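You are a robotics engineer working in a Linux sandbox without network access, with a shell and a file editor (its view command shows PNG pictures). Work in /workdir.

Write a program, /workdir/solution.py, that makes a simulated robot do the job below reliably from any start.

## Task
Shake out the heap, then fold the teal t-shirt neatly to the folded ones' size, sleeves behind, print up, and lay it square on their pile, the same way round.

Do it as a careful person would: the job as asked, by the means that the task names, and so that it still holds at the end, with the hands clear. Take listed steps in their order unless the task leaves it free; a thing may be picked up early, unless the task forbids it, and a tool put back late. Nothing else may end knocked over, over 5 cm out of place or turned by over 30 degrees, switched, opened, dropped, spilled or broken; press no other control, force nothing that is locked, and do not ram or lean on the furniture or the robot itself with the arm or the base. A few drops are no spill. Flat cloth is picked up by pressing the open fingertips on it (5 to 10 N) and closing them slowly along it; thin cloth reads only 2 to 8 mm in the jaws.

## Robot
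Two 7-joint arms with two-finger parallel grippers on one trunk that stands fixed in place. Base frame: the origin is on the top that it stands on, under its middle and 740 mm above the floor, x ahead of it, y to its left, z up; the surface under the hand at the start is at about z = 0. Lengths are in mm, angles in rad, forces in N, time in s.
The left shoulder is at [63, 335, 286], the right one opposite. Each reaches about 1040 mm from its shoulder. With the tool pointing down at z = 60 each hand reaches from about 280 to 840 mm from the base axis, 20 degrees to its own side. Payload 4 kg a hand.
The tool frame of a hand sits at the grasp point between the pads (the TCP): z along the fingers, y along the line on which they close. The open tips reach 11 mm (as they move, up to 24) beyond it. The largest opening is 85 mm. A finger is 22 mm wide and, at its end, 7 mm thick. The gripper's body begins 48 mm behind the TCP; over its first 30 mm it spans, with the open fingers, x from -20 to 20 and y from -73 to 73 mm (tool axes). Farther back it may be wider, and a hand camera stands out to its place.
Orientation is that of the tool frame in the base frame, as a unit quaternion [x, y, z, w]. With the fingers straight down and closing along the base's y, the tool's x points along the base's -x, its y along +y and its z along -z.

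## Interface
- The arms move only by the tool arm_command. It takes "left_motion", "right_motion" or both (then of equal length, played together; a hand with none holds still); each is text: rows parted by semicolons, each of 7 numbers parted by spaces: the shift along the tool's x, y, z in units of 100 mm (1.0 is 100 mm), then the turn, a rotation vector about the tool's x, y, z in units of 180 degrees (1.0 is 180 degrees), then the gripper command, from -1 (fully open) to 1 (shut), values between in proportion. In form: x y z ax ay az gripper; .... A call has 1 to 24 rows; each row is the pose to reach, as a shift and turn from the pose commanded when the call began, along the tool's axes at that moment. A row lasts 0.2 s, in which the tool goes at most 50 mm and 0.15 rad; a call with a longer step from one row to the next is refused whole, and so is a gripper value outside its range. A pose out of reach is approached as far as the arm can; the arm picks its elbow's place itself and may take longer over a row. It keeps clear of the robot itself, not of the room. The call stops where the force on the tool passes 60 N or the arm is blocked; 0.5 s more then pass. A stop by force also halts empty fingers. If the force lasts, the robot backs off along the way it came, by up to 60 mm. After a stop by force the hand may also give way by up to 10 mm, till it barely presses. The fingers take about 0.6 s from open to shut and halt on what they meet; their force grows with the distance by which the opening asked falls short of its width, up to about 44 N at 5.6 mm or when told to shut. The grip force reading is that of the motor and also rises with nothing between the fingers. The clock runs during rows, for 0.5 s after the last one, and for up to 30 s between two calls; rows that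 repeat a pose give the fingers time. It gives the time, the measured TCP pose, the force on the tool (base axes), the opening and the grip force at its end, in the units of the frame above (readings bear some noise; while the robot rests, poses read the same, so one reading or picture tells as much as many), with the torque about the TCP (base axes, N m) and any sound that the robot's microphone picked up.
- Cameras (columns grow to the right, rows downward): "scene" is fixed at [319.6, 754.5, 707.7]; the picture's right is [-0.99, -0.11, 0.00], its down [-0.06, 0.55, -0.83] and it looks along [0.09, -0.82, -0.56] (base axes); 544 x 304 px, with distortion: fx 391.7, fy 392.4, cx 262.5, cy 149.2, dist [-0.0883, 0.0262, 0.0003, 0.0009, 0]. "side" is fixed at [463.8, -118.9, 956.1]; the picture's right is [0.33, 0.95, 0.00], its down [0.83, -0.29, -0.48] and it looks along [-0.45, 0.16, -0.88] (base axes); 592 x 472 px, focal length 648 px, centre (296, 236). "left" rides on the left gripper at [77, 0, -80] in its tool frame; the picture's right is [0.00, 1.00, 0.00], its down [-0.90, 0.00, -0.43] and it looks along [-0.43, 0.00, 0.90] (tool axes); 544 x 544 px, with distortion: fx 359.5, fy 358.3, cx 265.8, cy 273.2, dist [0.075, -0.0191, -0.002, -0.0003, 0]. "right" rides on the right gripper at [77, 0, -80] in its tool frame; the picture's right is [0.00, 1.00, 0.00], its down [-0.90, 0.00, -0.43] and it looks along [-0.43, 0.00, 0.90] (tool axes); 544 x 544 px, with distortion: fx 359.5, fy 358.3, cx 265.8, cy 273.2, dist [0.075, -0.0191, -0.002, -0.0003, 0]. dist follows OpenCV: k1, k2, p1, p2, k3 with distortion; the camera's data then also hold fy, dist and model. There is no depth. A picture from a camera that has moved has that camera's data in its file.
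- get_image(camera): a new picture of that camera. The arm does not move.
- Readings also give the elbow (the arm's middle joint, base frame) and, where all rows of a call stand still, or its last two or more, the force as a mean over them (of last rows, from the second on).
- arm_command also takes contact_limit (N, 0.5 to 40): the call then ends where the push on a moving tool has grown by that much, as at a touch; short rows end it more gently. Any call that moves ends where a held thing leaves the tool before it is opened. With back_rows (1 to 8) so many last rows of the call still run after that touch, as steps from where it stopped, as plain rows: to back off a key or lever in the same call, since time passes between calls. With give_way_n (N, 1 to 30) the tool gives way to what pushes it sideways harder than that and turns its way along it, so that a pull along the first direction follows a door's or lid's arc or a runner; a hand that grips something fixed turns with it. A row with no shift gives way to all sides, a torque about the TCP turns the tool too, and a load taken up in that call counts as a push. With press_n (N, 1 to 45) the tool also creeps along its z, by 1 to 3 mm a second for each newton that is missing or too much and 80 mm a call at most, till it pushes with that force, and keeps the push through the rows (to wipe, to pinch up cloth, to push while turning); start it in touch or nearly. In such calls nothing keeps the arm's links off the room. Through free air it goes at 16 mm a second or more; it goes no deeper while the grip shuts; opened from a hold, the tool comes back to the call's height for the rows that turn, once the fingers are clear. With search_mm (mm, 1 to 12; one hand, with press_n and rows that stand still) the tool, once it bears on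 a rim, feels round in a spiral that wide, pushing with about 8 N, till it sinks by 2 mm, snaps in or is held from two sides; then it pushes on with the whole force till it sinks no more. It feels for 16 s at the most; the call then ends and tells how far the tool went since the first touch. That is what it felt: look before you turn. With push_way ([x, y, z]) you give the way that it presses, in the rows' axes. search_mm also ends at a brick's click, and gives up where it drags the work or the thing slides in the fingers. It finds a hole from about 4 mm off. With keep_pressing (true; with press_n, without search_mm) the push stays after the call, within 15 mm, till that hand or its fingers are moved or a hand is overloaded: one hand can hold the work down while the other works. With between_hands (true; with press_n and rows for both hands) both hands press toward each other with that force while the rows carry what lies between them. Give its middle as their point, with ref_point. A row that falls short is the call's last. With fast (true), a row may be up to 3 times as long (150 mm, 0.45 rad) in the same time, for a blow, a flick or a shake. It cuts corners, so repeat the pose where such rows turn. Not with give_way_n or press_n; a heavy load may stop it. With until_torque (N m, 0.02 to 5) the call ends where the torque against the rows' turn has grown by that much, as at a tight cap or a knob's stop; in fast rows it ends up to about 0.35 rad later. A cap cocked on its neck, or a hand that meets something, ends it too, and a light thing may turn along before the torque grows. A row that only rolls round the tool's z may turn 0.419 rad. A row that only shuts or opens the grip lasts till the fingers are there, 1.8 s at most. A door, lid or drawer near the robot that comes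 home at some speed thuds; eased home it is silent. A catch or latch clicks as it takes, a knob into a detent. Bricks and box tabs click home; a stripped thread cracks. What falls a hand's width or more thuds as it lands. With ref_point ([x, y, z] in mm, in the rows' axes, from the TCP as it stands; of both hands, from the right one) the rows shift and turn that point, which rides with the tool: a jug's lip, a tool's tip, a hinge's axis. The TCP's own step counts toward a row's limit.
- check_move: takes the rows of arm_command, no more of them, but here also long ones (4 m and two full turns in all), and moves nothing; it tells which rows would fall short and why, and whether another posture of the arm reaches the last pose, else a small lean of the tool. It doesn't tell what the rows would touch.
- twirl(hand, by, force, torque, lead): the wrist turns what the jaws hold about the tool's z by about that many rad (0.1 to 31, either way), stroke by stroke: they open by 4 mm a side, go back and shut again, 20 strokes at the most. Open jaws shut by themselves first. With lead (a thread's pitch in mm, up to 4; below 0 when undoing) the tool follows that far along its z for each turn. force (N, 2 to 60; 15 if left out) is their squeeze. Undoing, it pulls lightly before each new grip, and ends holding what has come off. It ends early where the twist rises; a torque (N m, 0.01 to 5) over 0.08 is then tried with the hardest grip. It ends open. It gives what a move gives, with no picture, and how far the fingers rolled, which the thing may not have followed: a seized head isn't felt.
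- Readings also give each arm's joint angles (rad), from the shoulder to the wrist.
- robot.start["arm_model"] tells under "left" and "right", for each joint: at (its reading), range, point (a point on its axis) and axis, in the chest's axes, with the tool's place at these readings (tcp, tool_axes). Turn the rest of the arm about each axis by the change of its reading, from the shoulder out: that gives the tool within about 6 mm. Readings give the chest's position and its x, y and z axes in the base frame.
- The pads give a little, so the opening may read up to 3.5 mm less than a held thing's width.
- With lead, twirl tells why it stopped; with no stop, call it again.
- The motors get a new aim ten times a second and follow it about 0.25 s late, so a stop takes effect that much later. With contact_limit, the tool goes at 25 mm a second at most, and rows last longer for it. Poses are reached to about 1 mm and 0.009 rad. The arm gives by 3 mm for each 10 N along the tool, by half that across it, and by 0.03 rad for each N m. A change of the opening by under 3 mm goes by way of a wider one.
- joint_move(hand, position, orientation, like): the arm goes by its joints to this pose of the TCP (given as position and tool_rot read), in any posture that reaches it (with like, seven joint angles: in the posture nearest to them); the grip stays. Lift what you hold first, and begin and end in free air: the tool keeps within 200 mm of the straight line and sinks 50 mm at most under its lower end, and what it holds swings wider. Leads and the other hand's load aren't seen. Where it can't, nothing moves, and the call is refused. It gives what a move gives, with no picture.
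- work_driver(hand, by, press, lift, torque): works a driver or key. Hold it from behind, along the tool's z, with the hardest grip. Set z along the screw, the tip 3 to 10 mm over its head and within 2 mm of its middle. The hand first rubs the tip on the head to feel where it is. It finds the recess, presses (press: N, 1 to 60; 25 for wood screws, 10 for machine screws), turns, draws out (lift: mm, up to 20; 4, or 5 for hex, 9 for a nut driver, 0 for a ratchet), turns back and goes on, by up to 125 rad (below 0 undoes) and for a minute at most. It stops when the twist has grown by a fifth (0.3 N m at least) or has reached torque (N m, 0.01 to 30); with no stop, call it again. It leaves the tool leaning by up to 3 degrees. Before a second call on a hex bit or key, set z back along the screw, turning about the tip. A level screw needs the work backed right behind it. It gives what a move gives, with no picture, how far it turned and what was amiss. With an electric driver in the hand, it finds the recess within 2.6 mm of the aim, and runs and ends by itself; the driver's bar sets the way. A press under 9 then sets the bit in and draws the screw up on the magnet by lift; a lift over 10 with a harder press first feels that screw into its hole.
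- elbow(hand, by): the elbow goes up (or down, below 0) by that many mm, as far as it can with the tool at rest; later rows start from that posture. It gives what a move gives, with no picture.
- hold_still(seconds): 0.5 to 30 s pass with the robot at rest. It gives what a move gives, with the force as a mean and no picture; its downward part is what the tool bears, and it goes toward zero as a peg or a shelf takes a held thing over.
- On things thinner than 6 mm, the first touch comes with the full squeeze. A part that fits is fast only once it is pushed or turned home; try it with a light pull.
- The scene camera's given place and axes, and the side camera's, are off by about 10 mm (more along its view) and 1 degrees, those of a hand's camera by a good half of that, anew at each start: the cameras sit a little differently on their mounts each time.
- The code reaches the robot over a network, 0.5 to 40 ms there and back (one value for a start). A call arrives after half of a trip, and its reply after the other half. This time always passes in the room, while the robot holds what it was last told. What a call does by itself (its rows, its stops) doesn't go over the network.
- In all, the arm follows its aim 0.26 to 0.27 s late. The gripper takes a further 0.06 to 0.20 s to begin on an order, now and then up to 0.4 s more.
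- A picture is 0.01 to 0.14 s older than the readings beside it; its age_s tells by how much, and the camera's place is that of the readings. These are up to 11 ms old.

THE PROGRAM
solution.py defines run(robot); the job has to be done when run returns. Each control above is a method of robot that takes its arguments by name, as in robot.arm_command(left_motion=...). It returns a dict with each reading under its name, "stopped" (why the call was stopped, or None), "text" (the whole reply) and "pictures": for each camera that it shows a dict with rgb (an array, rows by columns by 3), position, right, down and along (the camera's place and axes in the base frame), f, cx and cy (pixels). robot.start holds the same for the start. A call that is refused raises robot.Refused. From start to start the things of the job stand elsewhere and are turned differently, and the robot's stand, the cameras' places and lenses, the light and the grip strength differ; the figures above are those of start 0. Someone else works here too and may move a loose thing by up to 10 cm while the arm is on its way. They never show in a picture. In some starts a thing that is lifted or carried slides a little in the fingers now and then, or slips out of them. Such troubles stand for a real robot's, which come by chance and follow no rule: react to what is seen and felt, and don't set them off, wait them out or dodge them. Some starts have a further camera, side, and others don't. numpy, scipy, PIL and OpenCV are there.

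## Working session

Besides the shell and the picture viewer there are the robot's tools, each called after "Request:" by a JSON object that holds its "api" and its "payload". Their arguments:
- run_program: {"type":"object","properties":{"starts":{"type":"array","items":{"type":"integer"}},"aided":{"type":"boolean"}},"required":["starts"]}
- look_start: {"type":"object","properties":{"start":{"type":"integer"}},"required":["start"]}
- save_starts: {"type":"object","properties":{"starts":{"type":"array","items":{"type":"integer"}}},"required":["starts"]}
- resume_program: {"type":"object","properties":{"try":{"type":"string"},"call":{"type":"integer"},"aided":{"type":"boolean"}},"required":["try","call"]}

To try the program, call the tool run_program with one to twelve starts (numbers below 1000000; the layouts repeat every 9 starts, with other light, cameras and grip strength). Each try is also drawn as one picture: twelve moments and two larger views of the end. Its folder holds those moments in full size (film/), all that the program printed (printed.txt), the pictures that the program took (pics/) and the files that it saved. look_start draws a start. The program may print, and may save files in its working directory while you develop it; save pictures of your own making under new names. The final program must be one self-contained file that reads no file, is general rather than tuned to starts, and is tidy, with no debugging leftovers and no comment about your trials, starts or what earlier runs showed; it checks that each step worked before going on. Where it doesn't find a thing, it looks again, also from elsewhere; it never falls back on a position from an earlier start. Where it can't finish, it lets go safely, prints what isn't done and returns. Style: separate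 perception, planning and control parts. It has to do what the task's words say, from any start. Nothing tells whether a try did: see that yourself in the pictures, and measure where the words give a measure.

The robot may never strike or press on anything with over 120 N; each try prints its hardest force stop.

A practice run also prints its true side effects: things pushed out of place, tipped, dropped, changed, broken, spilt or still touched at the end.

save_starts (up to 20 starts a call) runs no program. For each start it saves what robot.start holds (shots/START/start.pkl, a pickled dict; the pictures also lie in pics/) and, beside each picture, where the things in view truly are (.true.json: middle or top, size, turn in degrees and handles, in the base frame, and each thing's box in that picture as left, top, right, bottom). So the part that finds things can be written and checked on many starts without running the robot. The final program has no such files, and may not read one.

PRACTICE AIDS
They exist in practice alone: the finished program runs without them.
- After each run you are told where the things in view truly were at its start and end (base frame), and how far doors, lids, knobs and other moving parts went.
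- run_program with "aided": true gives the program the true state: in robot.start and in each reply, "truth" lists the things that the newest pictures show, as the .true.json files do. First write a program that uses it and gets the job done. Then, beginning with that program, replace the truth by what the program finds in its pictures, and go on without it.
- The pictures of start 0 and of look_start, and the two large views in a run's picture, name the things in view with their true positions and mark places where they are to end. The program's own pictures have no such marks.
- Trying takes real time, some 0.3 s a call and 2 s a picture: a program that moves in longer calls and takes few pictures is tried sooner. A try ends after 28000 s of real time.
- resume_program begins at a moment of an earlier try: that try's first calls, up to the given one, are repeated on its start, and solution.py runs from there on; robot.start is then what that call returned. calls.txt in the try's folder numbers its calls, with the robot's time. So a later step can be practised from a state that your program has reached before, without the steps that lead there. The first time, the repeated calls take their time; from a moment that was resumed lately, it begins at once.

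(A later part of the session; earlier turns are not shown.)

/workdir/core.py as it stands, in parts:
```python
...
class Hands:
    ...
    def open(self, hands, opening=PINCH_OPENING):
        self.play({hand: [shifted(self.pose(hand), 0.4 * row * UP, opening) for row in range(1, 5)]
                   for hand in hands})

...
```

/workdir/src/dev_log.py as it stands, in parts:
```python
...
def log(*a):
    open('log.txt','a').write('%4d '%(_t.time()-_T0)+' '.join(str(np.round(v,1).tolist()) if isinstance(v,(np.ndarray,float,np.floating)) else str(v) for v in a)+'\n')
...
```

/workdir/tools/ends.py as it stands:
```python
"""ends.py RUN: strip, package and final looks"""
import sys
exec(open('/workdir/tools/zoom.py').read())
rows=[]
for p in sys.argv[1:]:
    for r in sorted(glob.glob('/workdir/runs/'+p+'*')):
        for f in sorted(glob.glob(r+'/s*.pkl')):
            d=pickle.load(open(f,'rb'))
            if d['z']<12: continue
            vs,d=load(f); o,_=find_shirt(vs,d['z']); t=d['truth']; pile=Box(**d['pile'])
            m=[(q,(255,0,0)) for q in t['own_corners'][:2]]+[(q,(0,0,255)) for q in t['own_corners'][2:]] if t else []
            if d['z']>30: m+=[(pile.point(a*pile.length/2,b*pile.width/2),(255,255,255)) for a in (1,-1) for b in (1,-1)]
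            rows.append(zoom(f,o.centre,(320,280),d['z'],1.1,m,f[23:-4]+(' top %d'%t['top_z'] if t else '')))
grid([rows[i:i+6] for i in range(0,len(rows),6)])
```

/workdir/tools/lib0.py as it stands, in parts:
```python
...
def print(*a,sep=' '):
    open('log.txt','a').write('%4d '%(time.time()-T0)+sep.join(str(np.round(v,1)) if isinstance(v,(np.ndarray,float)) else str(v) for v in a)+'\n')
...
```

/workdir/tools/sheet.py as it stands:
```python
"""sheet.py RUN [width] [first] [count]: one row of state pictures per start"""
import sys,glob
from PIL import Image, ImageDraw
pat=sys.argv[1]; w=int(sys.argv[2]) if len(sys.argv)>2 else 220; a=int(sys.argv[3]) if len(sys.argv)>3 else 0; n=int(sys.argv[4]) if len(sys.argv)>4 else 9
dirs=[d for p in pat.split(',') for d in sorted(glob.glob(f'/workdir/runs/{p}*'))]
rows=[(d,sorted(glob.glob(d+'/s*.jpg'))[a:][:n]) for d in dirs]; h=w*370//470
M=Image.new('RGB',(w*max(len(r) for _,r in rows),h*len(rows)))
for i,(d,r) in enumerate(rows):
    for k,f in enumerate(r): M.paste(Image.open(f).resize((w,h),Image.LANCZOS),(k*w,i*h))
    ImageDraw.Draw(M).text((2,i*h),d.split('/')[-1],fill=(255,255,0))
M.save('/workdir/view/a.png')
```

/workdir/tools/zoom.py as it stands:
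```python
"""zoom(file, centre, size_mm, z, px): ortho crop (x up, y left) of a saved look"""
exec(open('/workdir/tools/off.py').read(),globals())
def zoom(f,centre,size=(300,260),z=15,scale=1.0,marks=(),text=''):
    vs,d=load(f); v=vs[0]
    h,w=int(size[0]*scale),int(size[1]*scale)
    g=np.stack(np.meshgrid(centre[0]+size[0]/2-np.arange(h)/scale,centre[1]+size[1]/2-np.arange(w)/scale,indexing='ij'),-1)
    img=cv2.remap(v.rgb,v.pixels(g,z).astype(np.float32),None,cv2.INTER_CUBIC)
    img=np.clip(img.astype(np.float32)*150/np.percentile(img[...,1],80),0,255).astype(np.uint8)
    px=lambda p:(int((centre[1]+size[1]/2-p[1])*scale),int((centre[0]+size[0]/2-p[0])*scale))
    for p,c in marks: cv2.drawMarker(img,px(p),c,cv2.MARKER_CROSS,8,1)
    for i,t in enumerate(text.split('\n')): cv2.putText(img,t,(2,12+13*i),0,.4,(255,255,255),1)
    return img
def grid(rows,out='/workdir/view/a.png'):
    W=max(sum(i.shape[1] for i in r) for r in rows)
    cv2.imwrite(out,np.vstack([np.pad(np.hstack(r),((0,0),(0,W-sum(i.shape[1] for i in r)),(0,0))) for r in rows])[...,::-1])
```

View /workdir/view/a.png

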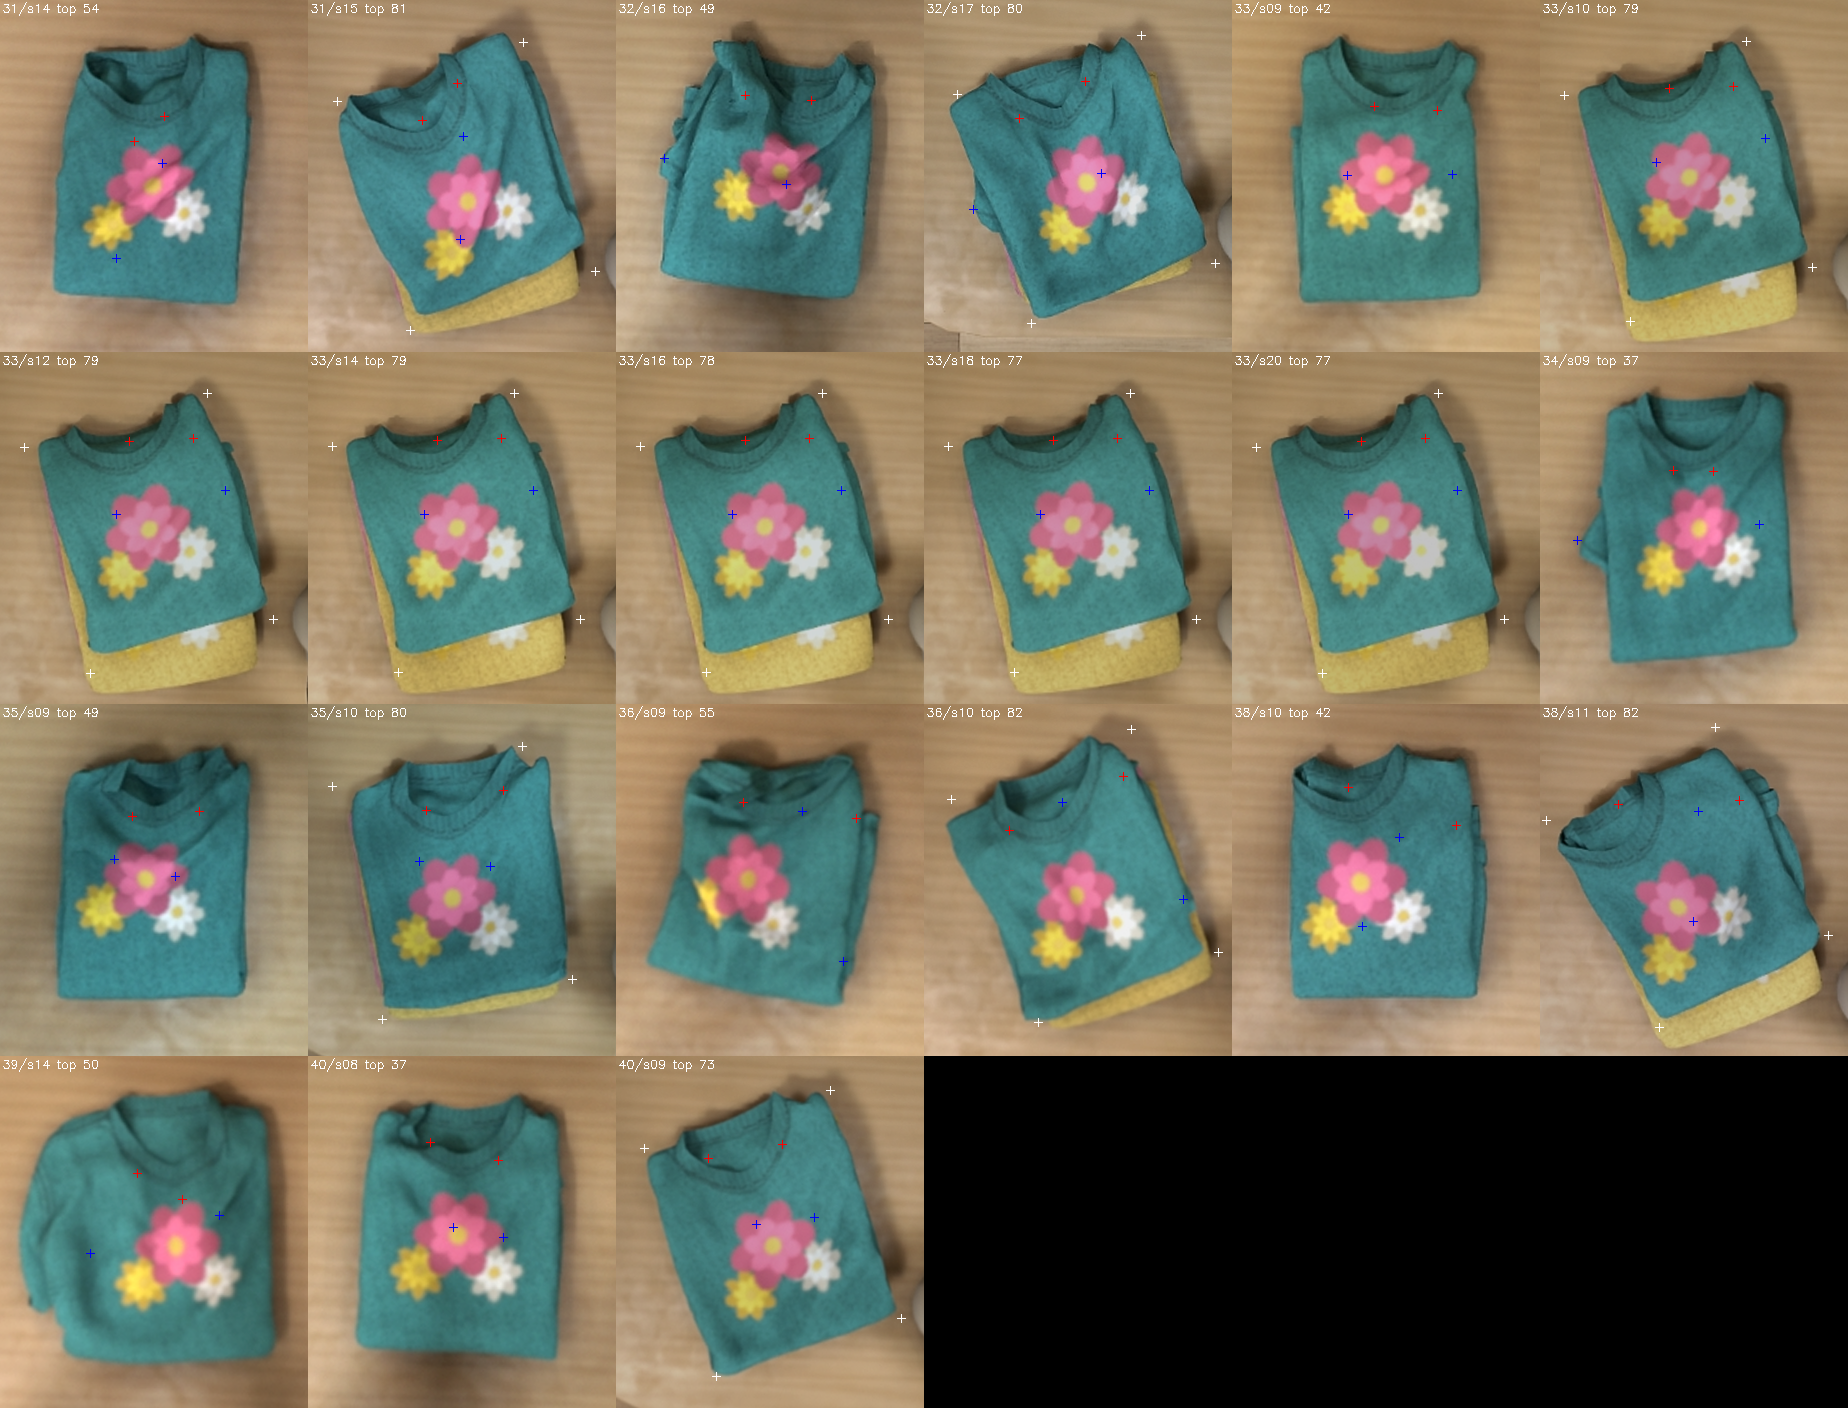

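```bash
cd /workdir && sed -i "s/pile=Box(\*\*d\['pile'\])/pile=Box(*[d['pile'][k] for k in ('centre','angle','length','width')])/" tools/ends.py && python3 tools/ends.py 034 && python3 -c "
from PIL import Image
i=Image.open('view/a.png'); i.resize((i.width*3//4,i.height*3//4),Image.LANCZOS).save('view/b.png')"; for s in 42 43 44 45 46 48 49 53; do echo $s; grep -B1 "neat" runs/034_start$s/log.txt | grep -v "^--" | cut -c6-120 | paste - - | tail -3; done; python3 tools/sheet.py 034_start45,034_start46,034_start47,034_start50,034_start51,034_start52 150 0 15
```

```text
42
  box [412.9, 100.2] -179.5 427.2 175.2	  neat True fill 0.98 stray 4 flower None off [130.2, -485.0] 164.2
  box [401.7, 94.4] -1.4 232.1 173.3	  neat True fill 0.98 stray 3 flower [13.2, 5.2] off [117.4, -488.2] -17.7
  box [156.2, 529.3] 15.9 218.9 177.4	  neat True fill 0.98 stray 4 flower [13.2, 8.4] off [3.3, -2.0] -0.3
43
  box [410.2, 105.5] -180.5 422.1 170.0	  neat True fill 0.99 stray 0 flower None off [192.5, -447.6] 171.3
  box [403.0, 106.4] 0.4 224.7 170.0	  neat True fill 0.95 stray 2 flower [7.5, 5.3] off [187.0, -445.6] -7.6
  box [157.1, 528.1] 9.2 216.5 180.8	  neat True fill 0.96 stray 8 flower [6.7, 6.3] off [1.8, 6.0] 1.3
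44
  box [407.7, 103.1] -179.3 430.9 174.0	  neat True fill 0.98 stray 1 flower None off [168.0, -477.6] 169.3
  box [402.8, 102.2] 1.5 226.5 184.1	  neat True fill 0.97 stray 2 flower [9.6, -0.8] off [159.8, -479.3] -10.2
  box [151.5, 545.9] 13.2 216.6 194.6	  neat True fill 0.96 stray 7 flower [-0.6, -6.1] off [3.7, 6.1] 1.5
45
  box [427.7, 107.4] -180.2 426.0 162.0	  neat True fill 0.99 stray 1 flower None off [84.2, -490.1] 158.6
  box [399.7, 94.3] -1.5 225.0 178.0	  neat True fill 0.93 stray 2 flower [5.7, 4.3] off [52.0, -492.5] -22.8
  box [174.1, 526.0] 16.1 211.7 180.9	  neat True fill 0.96 stray 4 flower [0.5, 0.0] off [-1.3, -8.3] -5.2
46
  box [415.0, 109.0] 180.0 424.0 180.0	  neat True fill 0.98 stray 1 flower None off [128.2, -453.5] 168.8
  box [390.9, 115.0] -0.3 232.1 204.0	  neat True fill 0.90 stray 5 flower [-2.7, -25.1] off [101.0, -444.7] -12.1
  box [201.7, 525.3] 2.6 228.4 207.0	  neat True fill 0.89 stray 8 flower [-1.8, -29.8] off [-0.1, -4.4] -9.2
48
  box [404.9, 104.4] -181.4 425.5 170.0	  neat True fill 0.99 stray 3 flower None off [108.5, -498.7] 157.6
  box [396.8, 103.8] -4.0 220.8 183.5	  neat True fill 0.96 stray 1 flower [10.5, 3.9] off [99.1, -497.2] -25.1
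  box [125.5, 539.2] 23.8 213.5 188.5	  neat True fill 0.96 stray 2 flower [2.4, 7.4] off [3.1, 6.7] 2.6
49
  box [410.5, 104.7] -177.5 420.9 176.1	  neat True fill 0.98 stray 2 flower None off [133.0, -478.5] 165.1
  box [404.0, 103.8] 0.9 233.5 180.0	  neat True fill 0.94 stray 0 flower [7.4, 1.3] off [126.5, -477.5] -16.5
  box [153.3, 520.5] 14.7 222.6 180.3	  neat True fill 0.99 stray 10 flower [8.5, -0.6] off [11.9, -4.9] -2.7
53
  box [432.8, 97.5] 177.9 425.5 174.1	  neat True fill 0.98 stray 1 flower None off [185.9, -488.6] 166.0
  box [416.4, 92.3] -1.7 232.0 176.1	  neat True fill 0.96 stray 1 flower [10.2, 6.5] off [168.7, -490.9] -13.6
  box [155.0, 536.4] 10.6 217.5 185.5	  neat True fill 0.98 stray 8 flower [5.9, 7.2] off [4.3, -2.6] -1.2
```

View /workdir/view/b.png

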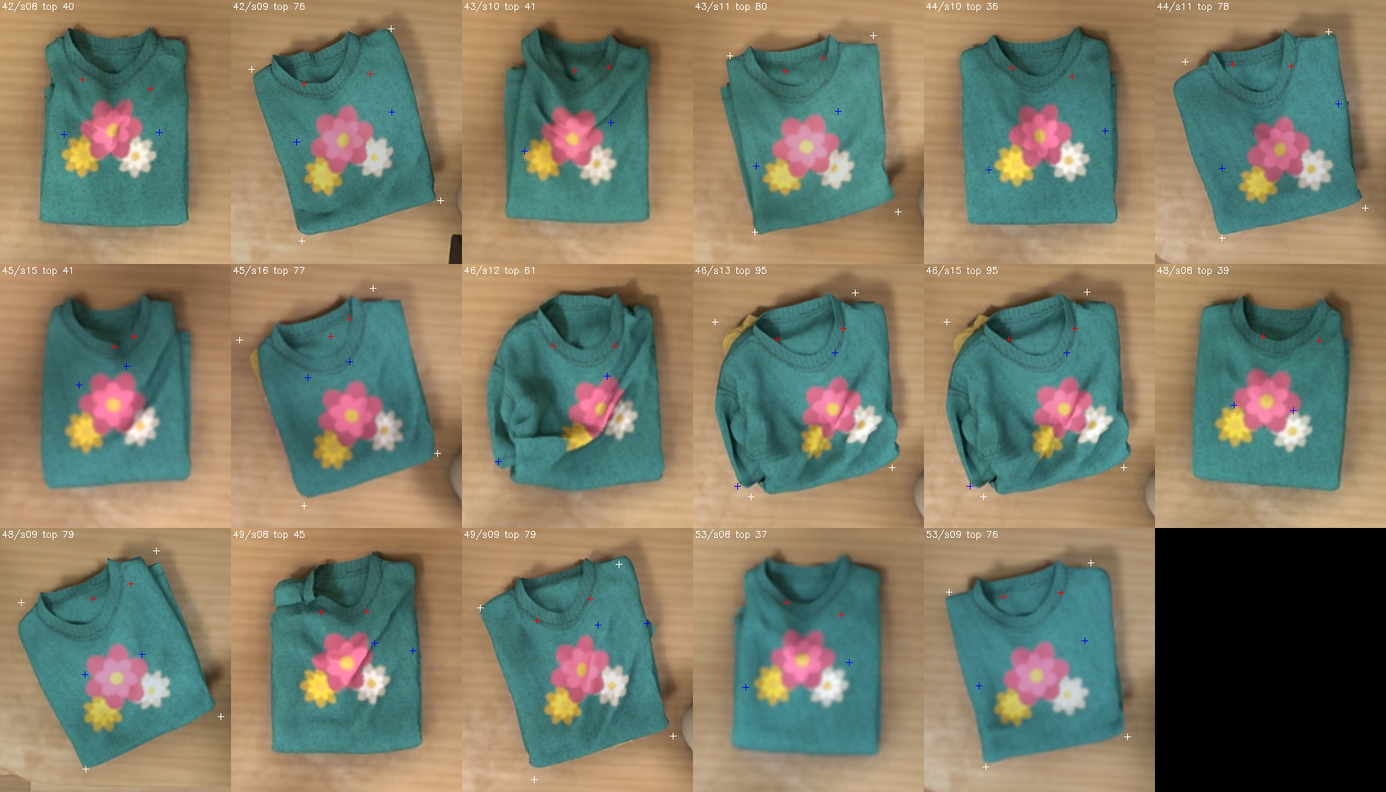

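View /workdir/view/a.png

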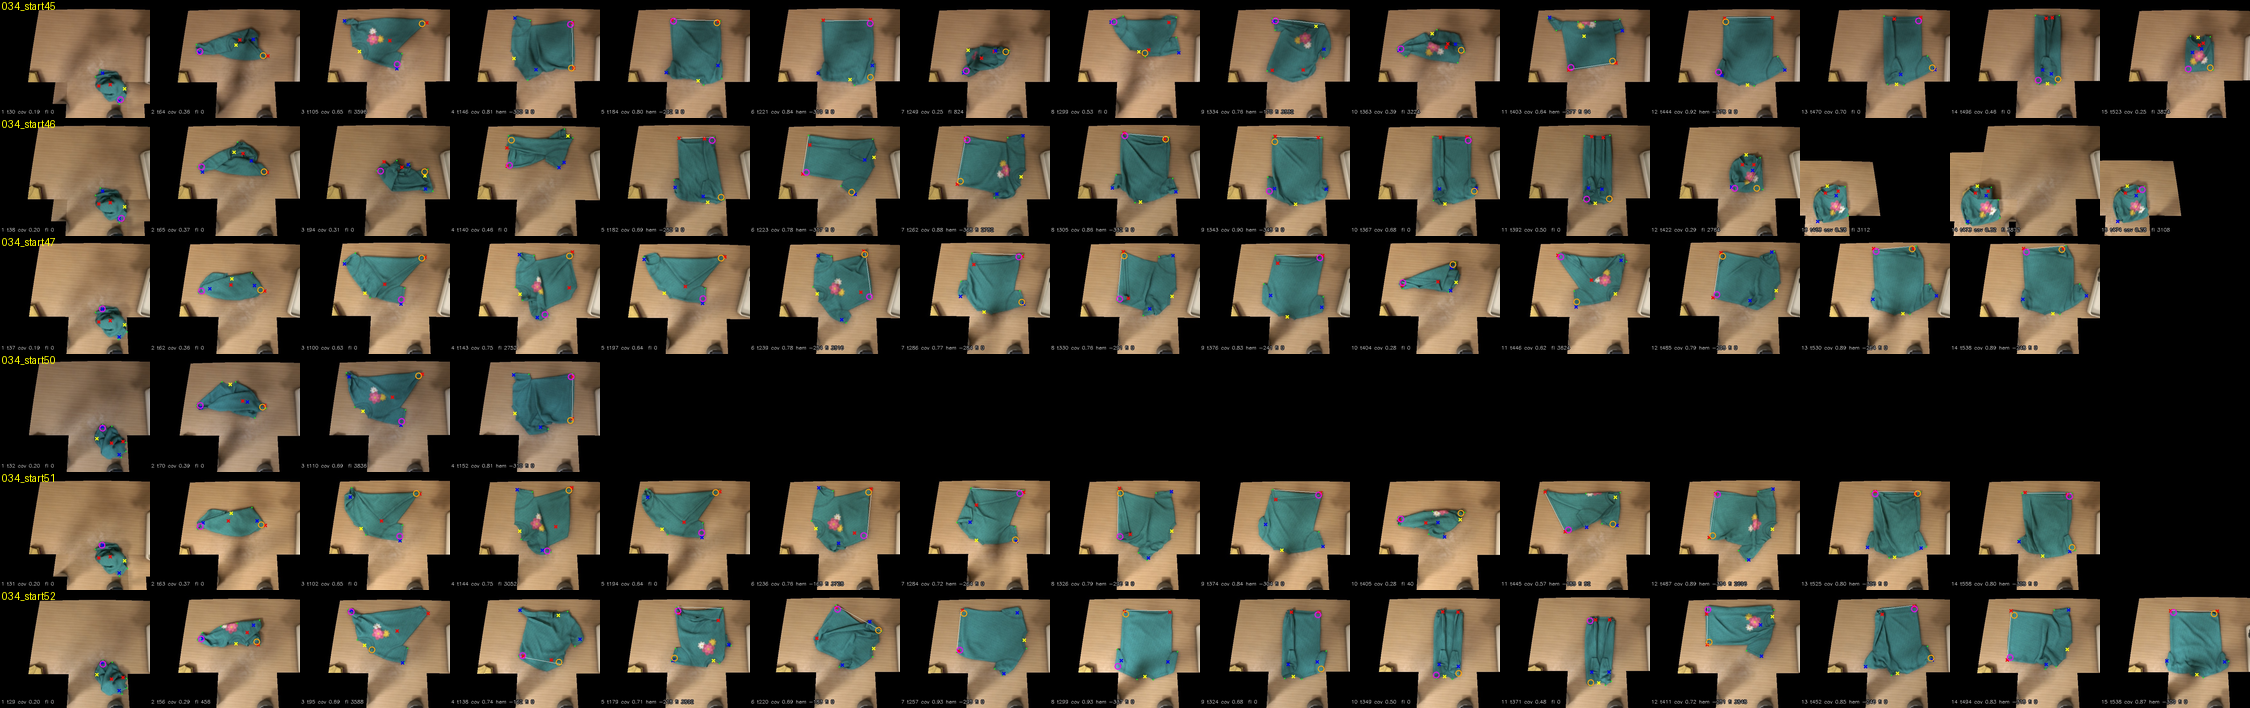

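```bash
cd /workdir && echo 50; sed -n '/LOOK 4/,$p' runs/034_start50/log.txt | head -24 | cut -c1-330; echo 47; sed -n '/LOOK 12/,$p' runs/034_start47/log.txt | cut -c1-330; echo 52;  sed -n '/LOOK 10/,/LOOK 11/p' runs/034_start52/log.txt | cut -c1-330; echo 46; sed -n '/LOOK 11/,$p' runs/034_start46/log.txt | cut -c1-230 | head -40
```

```text
50
 768 LOOK 4 t152 cov 0.81 hem -310 fl 0 v 1 top 47.0
 768  SPREAD hem
 838  pinch 9s ('l', [600, -42, 27, -180, 0, 0], 5.6, 4.1) ('r', [326, -31, 28, -161, -17, -7], 3.0, 2.3)
 864   hang [(2.9, 25.0), (1.9, 24.9)]
 881   stretch 266 -> 297 [2.9, 1.9]
 939   open ('l', [589, 264, 32, -89, 0, 0], 2.9) ('r', [586, -39, 30, -80, 0, 0], 2.2)
 979   posture right [134.5, -146.5, 657.2] [167.2, -230.3, 681.2]  
 982   posture right [167.2, -230.3, 681.2] [167.2, -230.3, 681.2]  
 982   posture left [66.4, 329.6, 708.4] [66.4, 329.6, 708.4]  REFUSED
 982   posture left [66.4, 329.6, 708.4] [66.4, 329.6, 708.4]  REFUSED
 982 TROUBLE the arms found no way
 982   open ('l', [356, 111, 495, -180, -15, 0], 85.2) ('r', [440, -105, 280, -180, 0, 0], 29.6)
 988   posture right [165.4, -230.6, 679.6] [168.0, -230.9, 681.3]  
 989   posture left [65.0, 327.9, 706.7] [65.0, 327.9, 706.7]  REFUSED
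 989   posture left [65.0, 327.9, 706.7] [65.0, 327.9, 706.7]  REFUSED
 989 TROUBLE the arms found no way
 989   open ('l', [357, 111, 494, -180, -15, 0], 85.3) ('r', [440, -105, 280, -180, 0, 0], 29.6)
 994   posture right [163.3, -230.3, 678.5] [166.5, -233.3, 682.0]  
 994   posture left [68.2, 333.5, 709.0] [68.2, 333.5, 709.0]  REFUSED
 994   posture left [68.2, 333.5, 709.0] [68.2, 333.5, 709.0]  REFUSED
 994 TROUBLE the arms found no way
 994   open ('l', [356, 110, 493, -180, -15, 0], 85.0) ('r', [440, -105, 280, -180, 0, 0], 29.6)
 998   posture right [163.7, -230.7, 681.8] [163.7, -230.7, 681.8]  
 999   posture left [69.9, 328.0, 706.6] [69.9, 328.0, 706.6]  REFUSED
47
2775 LOOK 12 t485 cov 0.79 hem -295 fl 0 v 1 top 36.0
2776  SPREAD hem
2837  pinch 9s ('l', [373, 302, 27, -189, 0, 0], 6.4, 5.9) ('r', [618, 261, 28, -148, -16, -9], 1.9, 42.4)
2858   hang [(3.3, 42.1), (1.9, 41.9)]
2875   stretch 252 -> 282 [3.3, 1.9]
2943   open ('l', [589, 252, 34, -271, 0, 0], 3.5) ('r', [597, -30, 33, -231, 0, 0], 1.9)
2990   posture left [-0.6, 211.3, 684.0] [69.8, 327.9, 705.1]  
2990 LOOK 13 t530 cov 0.89 hem -264 fl 0 v 1 top 33.0
2990   box [548.3, 103.2] -173.8 238.7 312.2
2991  SPREAD hem
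2995   play ['fast'] the left hand fell short | right hand out of reach, approached as far as the arm can: row 5 (row 5: joint 4 at its end (1 is at the shoulder); short by 9.0 mm and 0.035 rad)
2995 TROUBLE a hand did not get to the cloth
3001 LOOK 14 t538 cov 0.89 hem -248 fl 0 v 1 top 33.0
3001   box [549.9, 102.5] -174.2 236.2 311.9
3002  SPREAD hem
3099  pinch 13s ('l', [641, 234, 29, -246, -8, 17], 4.7, 6.1) ('r', [657, 13, 29, -246, -11, 24], 1.2, 40.3)
3099   open ('l', [641, 234, 29, -246, -8, 17], 4.7) ('r', [657, 13, 29, -246, -11, 24], 1.2)
3126 TROUBLE a pinch caught no cloth
3126 CAPPED
3126 END 562.5 {'name': 'teal t-shirt', 'centre': [447.0, 95.0, 6.0], 'corners': [[286.0, 251.0, 23.0], [357.0, -134.0, 6.0], [682.0, -10.0, 3.0], [660.0, 258.0, 9.0]], 'top_z': 33.0, 'own_corners': [[660.0, 258.0, 9.0], [659.0, 9.0, 6.0], [365.0, -137.0, 19.0], [342.0, 262.0, 1.0]], 'lies_open': 0.9, 'neck': [253.0, 74.0, 2.0]}
52
1932 LOOK 10 t349 cov 0.50  fl 0 v 1 top 36.0
1932    profile [72, 78, 81, 81, 82, 81, 81, 80, 79, 79, 78, 79, 79, 78, 79, 78] [99, 98, 99, 98, 99, 99, 99, 98, 97, 96, 96, 95, 96, 95, 93, 92]
1932   box [401.1, 106.0] 178.2 427.9 178.0
1932   neat True fill 0.97 stray 2 flower None off [176.3, -448.4] 169.1
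2030  pinch 8s ('l', [205, 180, 29, -92, 0, -10], 6.5, 4.3) ('r', [218, 42, 28, -272, -1, -10], 6.3, 4.5)
2043   play [] stopped in row 3 (left hand): the held thing left the tool; the commanded pose is now the measured one | stopped in row 3 (left hand): the held thing left the tool; the commanded pose is now the measured one
2043 TROUBLE stopped in row 3 (left hand): the held thing left the tool; the commanded pose is now the measured one
2043   open ('l', [190, 180, 70, -92, 0, -10], 0.0) ('r', [202, 42, 71, -272, 0, -10], 4.0)
2073 LOOK 11 t371 cov 0.48  fl 0 v 1 top 44.0
46
2493 LOOK 11 t392 cov 0.50  fl 0 v 1 top 44.0
2493    profile [86, 87, 87, 89, 89, 89, 89, 90, 90, 90, 88, 88, 88, 88, 85, 89] [82, 85, 87, 89, 89, 89, 89, 90, 92, 92, 92, 90, 90, 91, 91, 87]
2493   box [415.0, 109.0] 180.0 424.0 180.0
2493   neat True fill 0.98 stray 1 flower None off [128.2, -453.5] 168.8
2574  pinch 8s ('l', [233, 178, 29, -90, 0, -10], 1.9, 24.9) ('r', [233, 36, 28, -270, 0, -10], 3.6, 24.7)
2613   open ('l', [491, 180, 47, -90, 24, 0], 1.9) ('r', [491, 38, 48, -270, 24, 0], 3.6)
2638   posture right [198.5, -286.3, 681.9] [164.8, -231.2, 681.9]  
2640   box [200.9, 529.6] 11.8 216.9 173.8
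2640 PILE [200.9, 529.6] 11.8 216.9 173.8 34.0 [-4.4, -0.7, 2.6, 0.2, -0.0, 0.1]
2643 LOOK 12 t422 cov 0.29  fl 2764 v 1 top 61.0
2643   box [390.9, 115.0] -0.3 232.1 204.0
2643   neat True fill 0.90 stray 5 flower [-2.7, -25.1] off [101.0, -444.7] -12.1
2770  pinch 10s ('l', [299, 182, 31, -91, 0, 18], 6.5, 6.6) ('r', [297, 51, 33, -90, 0, 0], 4.0, 24.8)
2871   open ('r', [138, 438, 78, -78, 41, -24], 3.6)
2910   open ('l', [95, 574, 83, -78, 0, 0], 6.2)
2940 LOOK 13 t463 cov 0.28  fl 3112 v 1 top 95.0
2940   box [201.7, 525.3] 2.6 228.4 207.0
2940   neat True fill 0.89 stray 8 flower [-1.8, -29.8] off [-0.1, -4.4] -9.2
2940 TROUBLE the shirt does not lie square on the pile
2940   open ('l', [205, 542, 402, -180, -15, 0], 85.4) ('r', [440, -107, 280, -180, 0, -1], 30.4)
2953 LOOK 14 t473 cov 0.32  fl 3872 v 2 top 95.0
2956 LOOK 15 t474 cov 0.28  fl 3108 v 1 top 95.0
3009  pinch 4s ('l', [288, 459, 73, -130, 0, -1], 2.5, 24.9)
3090   open ('l', [429, 410, 32, -180, 0, 0], 1.8)
3114 LOOK 16 t500 cov 0.38  fl 0 v 1 top 50.0
3115  SPREAD 
3214  pinch 9s ('l', [450, 390, 26, -91, 0, 0], 2.2, 25.4) ('r', [457, 30, 28, -91, 0, 0], 6.5, 4.4)
3238   hang [(2.2, 24.3), (3.1, 25.2)]
3258   stretch 361 -> 406 [2.2, 3.1]
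3316   open ('l', [591, 363, 34, -92, 0, 0], 2.2) ('r', [591, -44, 34, -92, 0, 0], 3.7)
3350 LOOK 17 t537 cov 0.60  fl 192 v 1 top 37.0
3352   CHECK right hand would fall short: row 2 (row 2: the arm would meet the other arm; short by 113.0 mm and 0.559 rad; another posture of the arm reaches the last pose)
3353  SPREAD 
3412  pinch 9s ('l', [374, 109, 26, -207, 0, 0], 5.9, 2.6) ('r', [604, -11, 28, -208, 0, 0], 4.5, 24.5)
3434   hang [(2.6, 24.7), (3.9, 25.2)]
3448   stretch 259 -> 285 [2.6, 3.9]
3507   open ('l', [588, 250, 34, -270, 0, 0], 3.1) ('r', [587, -34, 33, -270, 0, 0], 3.9)
3530 CAPPED
3530 END 570.4 {'name': 'teal t-shirt', 'centre': [536.0, 201.0, 9.0], 'corners': [[351.0, 110.0, 11.0], [624.0, -29.0, 8.0], [640.0, 393.0, 12.0], [534.0, 370.0, 2.0]], 'top_z': 37.0, 'own_corners': [[492.0, -2.0, 2.0], [465.0, 3
```

```bash
cd /workdir && cat > /tmp/h1.py <<'EOF'
import glob,re
print('HALF FOLDS')
for f in sorted(glob.glob('runs/029_*/log.txt')+glob.glob('runs/031_*/log.txt')+glob.glob('runs/034_*/log.txt')):
    L=open(f).read().split('\n')
    for i,l in enumerate(L):
        if 'neat True' in l and 'flower None' in l:
            nx=L[i+1:i+12]
            p=next((x for x in nx if ' pinch ' in x),''); o=next((x for x in nx if ' open ' in x),''); n=[(nx[k-1],x) for k,x in enumerate(nx) if 'neat' in x and 'flower [' in x]
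            w=lambda s:re.findall(r'\], ([\d.]+(?:, [\d.]+)?)\)',s)
            print(f[5:-8],'strip w',L[i-1].split()[-1],'pinch',w(p),'open',w(o),n and (n[0][0].split()[-2:],n[0][1][12:60]))
print('SLIPS')
for f in sorted(glob.glob('runs/02[79]_*/log.txt')+glob.glob('runs/034_*/log.txt')):
    L=open(f).read().split('\n')
    for i,l in enumerate(L):
        if 'TROUBLE' in l and ('slipped' in l or 'left the tool' in l):
            j=max(k for k in range(i) if ' pinch ' in L[k] and 'TROUBLE' not in L[k])
            w=lambda s:re.findall(r'\], ([\d.]+(?:, [\d.]+)?)\)',s)
            print(f[5:-8],w(L[j]),[x[5:70].strip() for x in L[j+1:i] if 'play' not in x],l[13:50],w(next(x for x in L[i:] if ' open ' in x)))
EOF
python3 /tmp/h1.py
```

```text
HALF FOLDS
029_start31 strip w 166.7 pinch ['2.3, 29.8', '2.7, 30.2'] open ['2.3', '2.7'] (['232.8', '166.9'], 'True fill 0.95 stray 3 flower [1.5, 2.7] off [11')
029_start32 strip w 171.9 pinch ['1.6, 36.8', '2.0, 36.8'] open ['1.6', '2.0'] (['219.1', '180.2'], 'True fill 0.93 stray 8 flower [18.0, -9.5] off [')
029_start33 strip w 164.0 pinch ['0.0, 30.2', '2.0, 38.0'] open ['0.0', '2.0'] []
029_start33 strip w 165.0 pinch ['2.6, 37.6', '5.5, 4.9'] open ['2.6', '2.7'] (['230.9', '164.1'], 'True fill 0.96 stray 2 flower [12.9, 1.3] off [1')
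029_start34 strip w 166.0 pinch ['1.8, 40.8', '3.8, 16.7'] open ['1.8', '3.1'] (['237.1', '167.2'], 'False fill 0.99 stray 20 flower [9.0, -2.8] off ')
029_start35 strip w 170.7 pinch ['6.8, 5.4', '6.0, 4.8'] open ['3.2', '2.5'] (['225.8', '168.5'], 'True fill 0.95 stray 3 flower [13.2, 8.2] off [1')
029_start36 strip w 174.1 pinch ['6.8, 4.5', '6.5, 2.8'] open ['3.6', '2.7'] (['221.0', '174.2'], 'True fill 0.92 stray 9 flower [8.4, 20.4] off [4')
029_start37 strip w 168.3 pinch ['5.6, 6.4', '4.5, 5.1'] open ['85.1', '30.2'] []
029_start38 strip w 164.0 pinch ['2.0, 38.6', '2.3, 38.5'] open ['2.0', '2.2'] (['219.9', '175.0'], 'True fill 0.95 stray 2 flower [14.4, 23.1] off [')
029_start39 strip w 170.4 pinch ['3.2, 44.3', '2.3, 22.5'] open ['85.1', '30.2'] []
029_start39 strip w 175.1 pinch ['1.8, 43.3', '3.1, 44.0'] open ['1.8', '2.8'] (['240.6', '219.1'], 'False fill 0.92 stray 7 flower [-5.9, -27.1] off')
029_start40 strip w 172.0 pinch ['6.0, 6.3', '5.9, 4.5'] open ['2.6', '2.4'] (['227.3', '180.1'], 'True fill 0.96 stray 1 flower [9.1, 2.5] off [10')
031_start33 strip w 165.0 pinch ['1.5, 34.7', '5.5, 3.5'] open ['1.5', '2.8'] (['223.7', '166.1'], 'True fill 0.93 stray 3 flower [13.4, -8.8] off [')
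034_start42 strip w 175.2 pinch ['5.6, 4.5', '5.4, 4.4'] open ['3.0', '2.6'] (['232.1', '173.3'], 'True fill 0.98 stray 3 flower [13.2, 5.2] off [1')
034_start43 strip w 170.0 pinch ['2.1, 45.3', '5.3, 6.3'] open ['2.1', '3.0'] (['224.7', '170.0'], 'True fill 0.95 stray 2 flower [7.5, 5.3] off [18')
034_start44 strip w 174.0 pinch ['1.9, 21.2', '4.2, 21.7'] open ['1.9', '3.6'] (['226.5', '184.1'], 'True fill 0.97 stray 2 flower [9.6, -0.8] off [1')
034_start45 strip w 162.0 pinch ['6.6, 5.0', '3.9, 20.4'] open ['1.9', '3.4'] (['225.0', '178.0'], 'True fill 0.93 stray 2 flower [5.7, 4.3] off [52')
034_start46 strip w 180.0 pinch ['1.9, 24.9', '3.6, 24.7'] open ['1.9', '3.6'] (['232.1', '204.0'], 'True fill 0.90 stray 5 flower [-2.7, -25.1] off ')
034_start48 strip w 170.0 pinch ['2.1, 35.7', '4.0, 11.3'] open ['2.1', '4.0'] (['220.8', '183.5'], 'True fill 0.96 stray 1 flower [10.5, 3.9] off [9')
034_start49 strip w 176.1 pinch ['1.9, 36.9', '2.4, 36.9'] open ['1.9', '2.4'] (['233.5', '180.0'], 'True fill 0.94 stray 0 flower [7.4, 1.3] off [12')
034_start52 strip w 178.0 pinch ['6.5, 4.3', '6.3, 4.5'] open ['0.0', '4.0'] []
034_start53 strip w 174.1 pinch ['6.8, 4.3', '7.2, 3.6'] open ['2.7', '2.7'] (['232.0', '176.1'], 'True fill 0.96 stray 1 flower [10.2, 6.5] off [1')
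SLIPS
027_start18 ['6.5, 6.2', '3.0, 6.7'] [] the cloth slipped out of the jaws ['0.2', '2.9']
027_start18 ['7.0, 6.1', '6.0, 6.7'] [] the cloth slipped out of the jaws ['0.0', '3.4']
027_start19 ['5.1, 7.1', '3.8, 7.3'] [] the cloth slipped out of the jaws ['3.5', '0.0']
027_start20 ['1.6, 6.1'] [] stopped in row 13 (left hand): the he ['0.0', '30.5']
027_start22 ['4.9, 7.4', '5.1, 6.4'] [] the cloth slipped out of the jaws ['4.6', '0.0']
027_start25 ['7.4, 6.1', '3.3, 6.6'] [] the cloth slipped out of the jaws ['0.0', '2.9']
027_start26 ['7.1, 4.7', '4.4, 5.9'] [] the cloth slipped out of the jaws ['0.2', '4.4']
027_start26 ['7.3, 7.0', '3.3, 6.4'] [] the cloth slipped out of the jaws ['0.0', '3.3']
027_start28 ['6.1, 7.3', '3.4, 6.6'] [] the cloth slipped out of the jaws ['0.0', '3.3']
029_start30 ['2.1, 9.0'] [] stopped in row 19 (left hand): the he ['0.0', '30.6']
029_start30 ['6.5, 2.0', '7.7, 5.6'] ['hang [(3.6, 23.9), (5.8, 2.9)]'] the cloth slipped out of the jaws ['3.6', '0.0']
029_start31 ['6.8, 7.1', '5.8, 3.6'] ['hang [(6.0, 3.6), (3.3, 30.2)]'] the cloth slipped out of the jaws ['0.2', '3.3']
034_start44 ['6.2, 7.8', '5.7, 4.3'] ['hang [(4.4, 21.9), (5.2, 2.4)]'] the cloth slipped out of the jaws ['4.4', '0.0']
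034_start45 ['5.0, 4.0', '4.6, 3.7'] ['hang [(2.8, 21.2), (3.7, 2.9)]'] the cloth slipped out of the jaws ['2.8', '0.0']
034_start46 ['5.2, 6.0', '5.5, 3.1'] ['hang [(4.3, 4.0), (3.3, 24.4)]'] the cloth slipped out of the jaws ['0.0', '3.3']
034_start52 ['6.5, 4.3', '6.3, 4.5'] [] stopped in row 3 (left hand): the hel ['0.0', '4.0']
```

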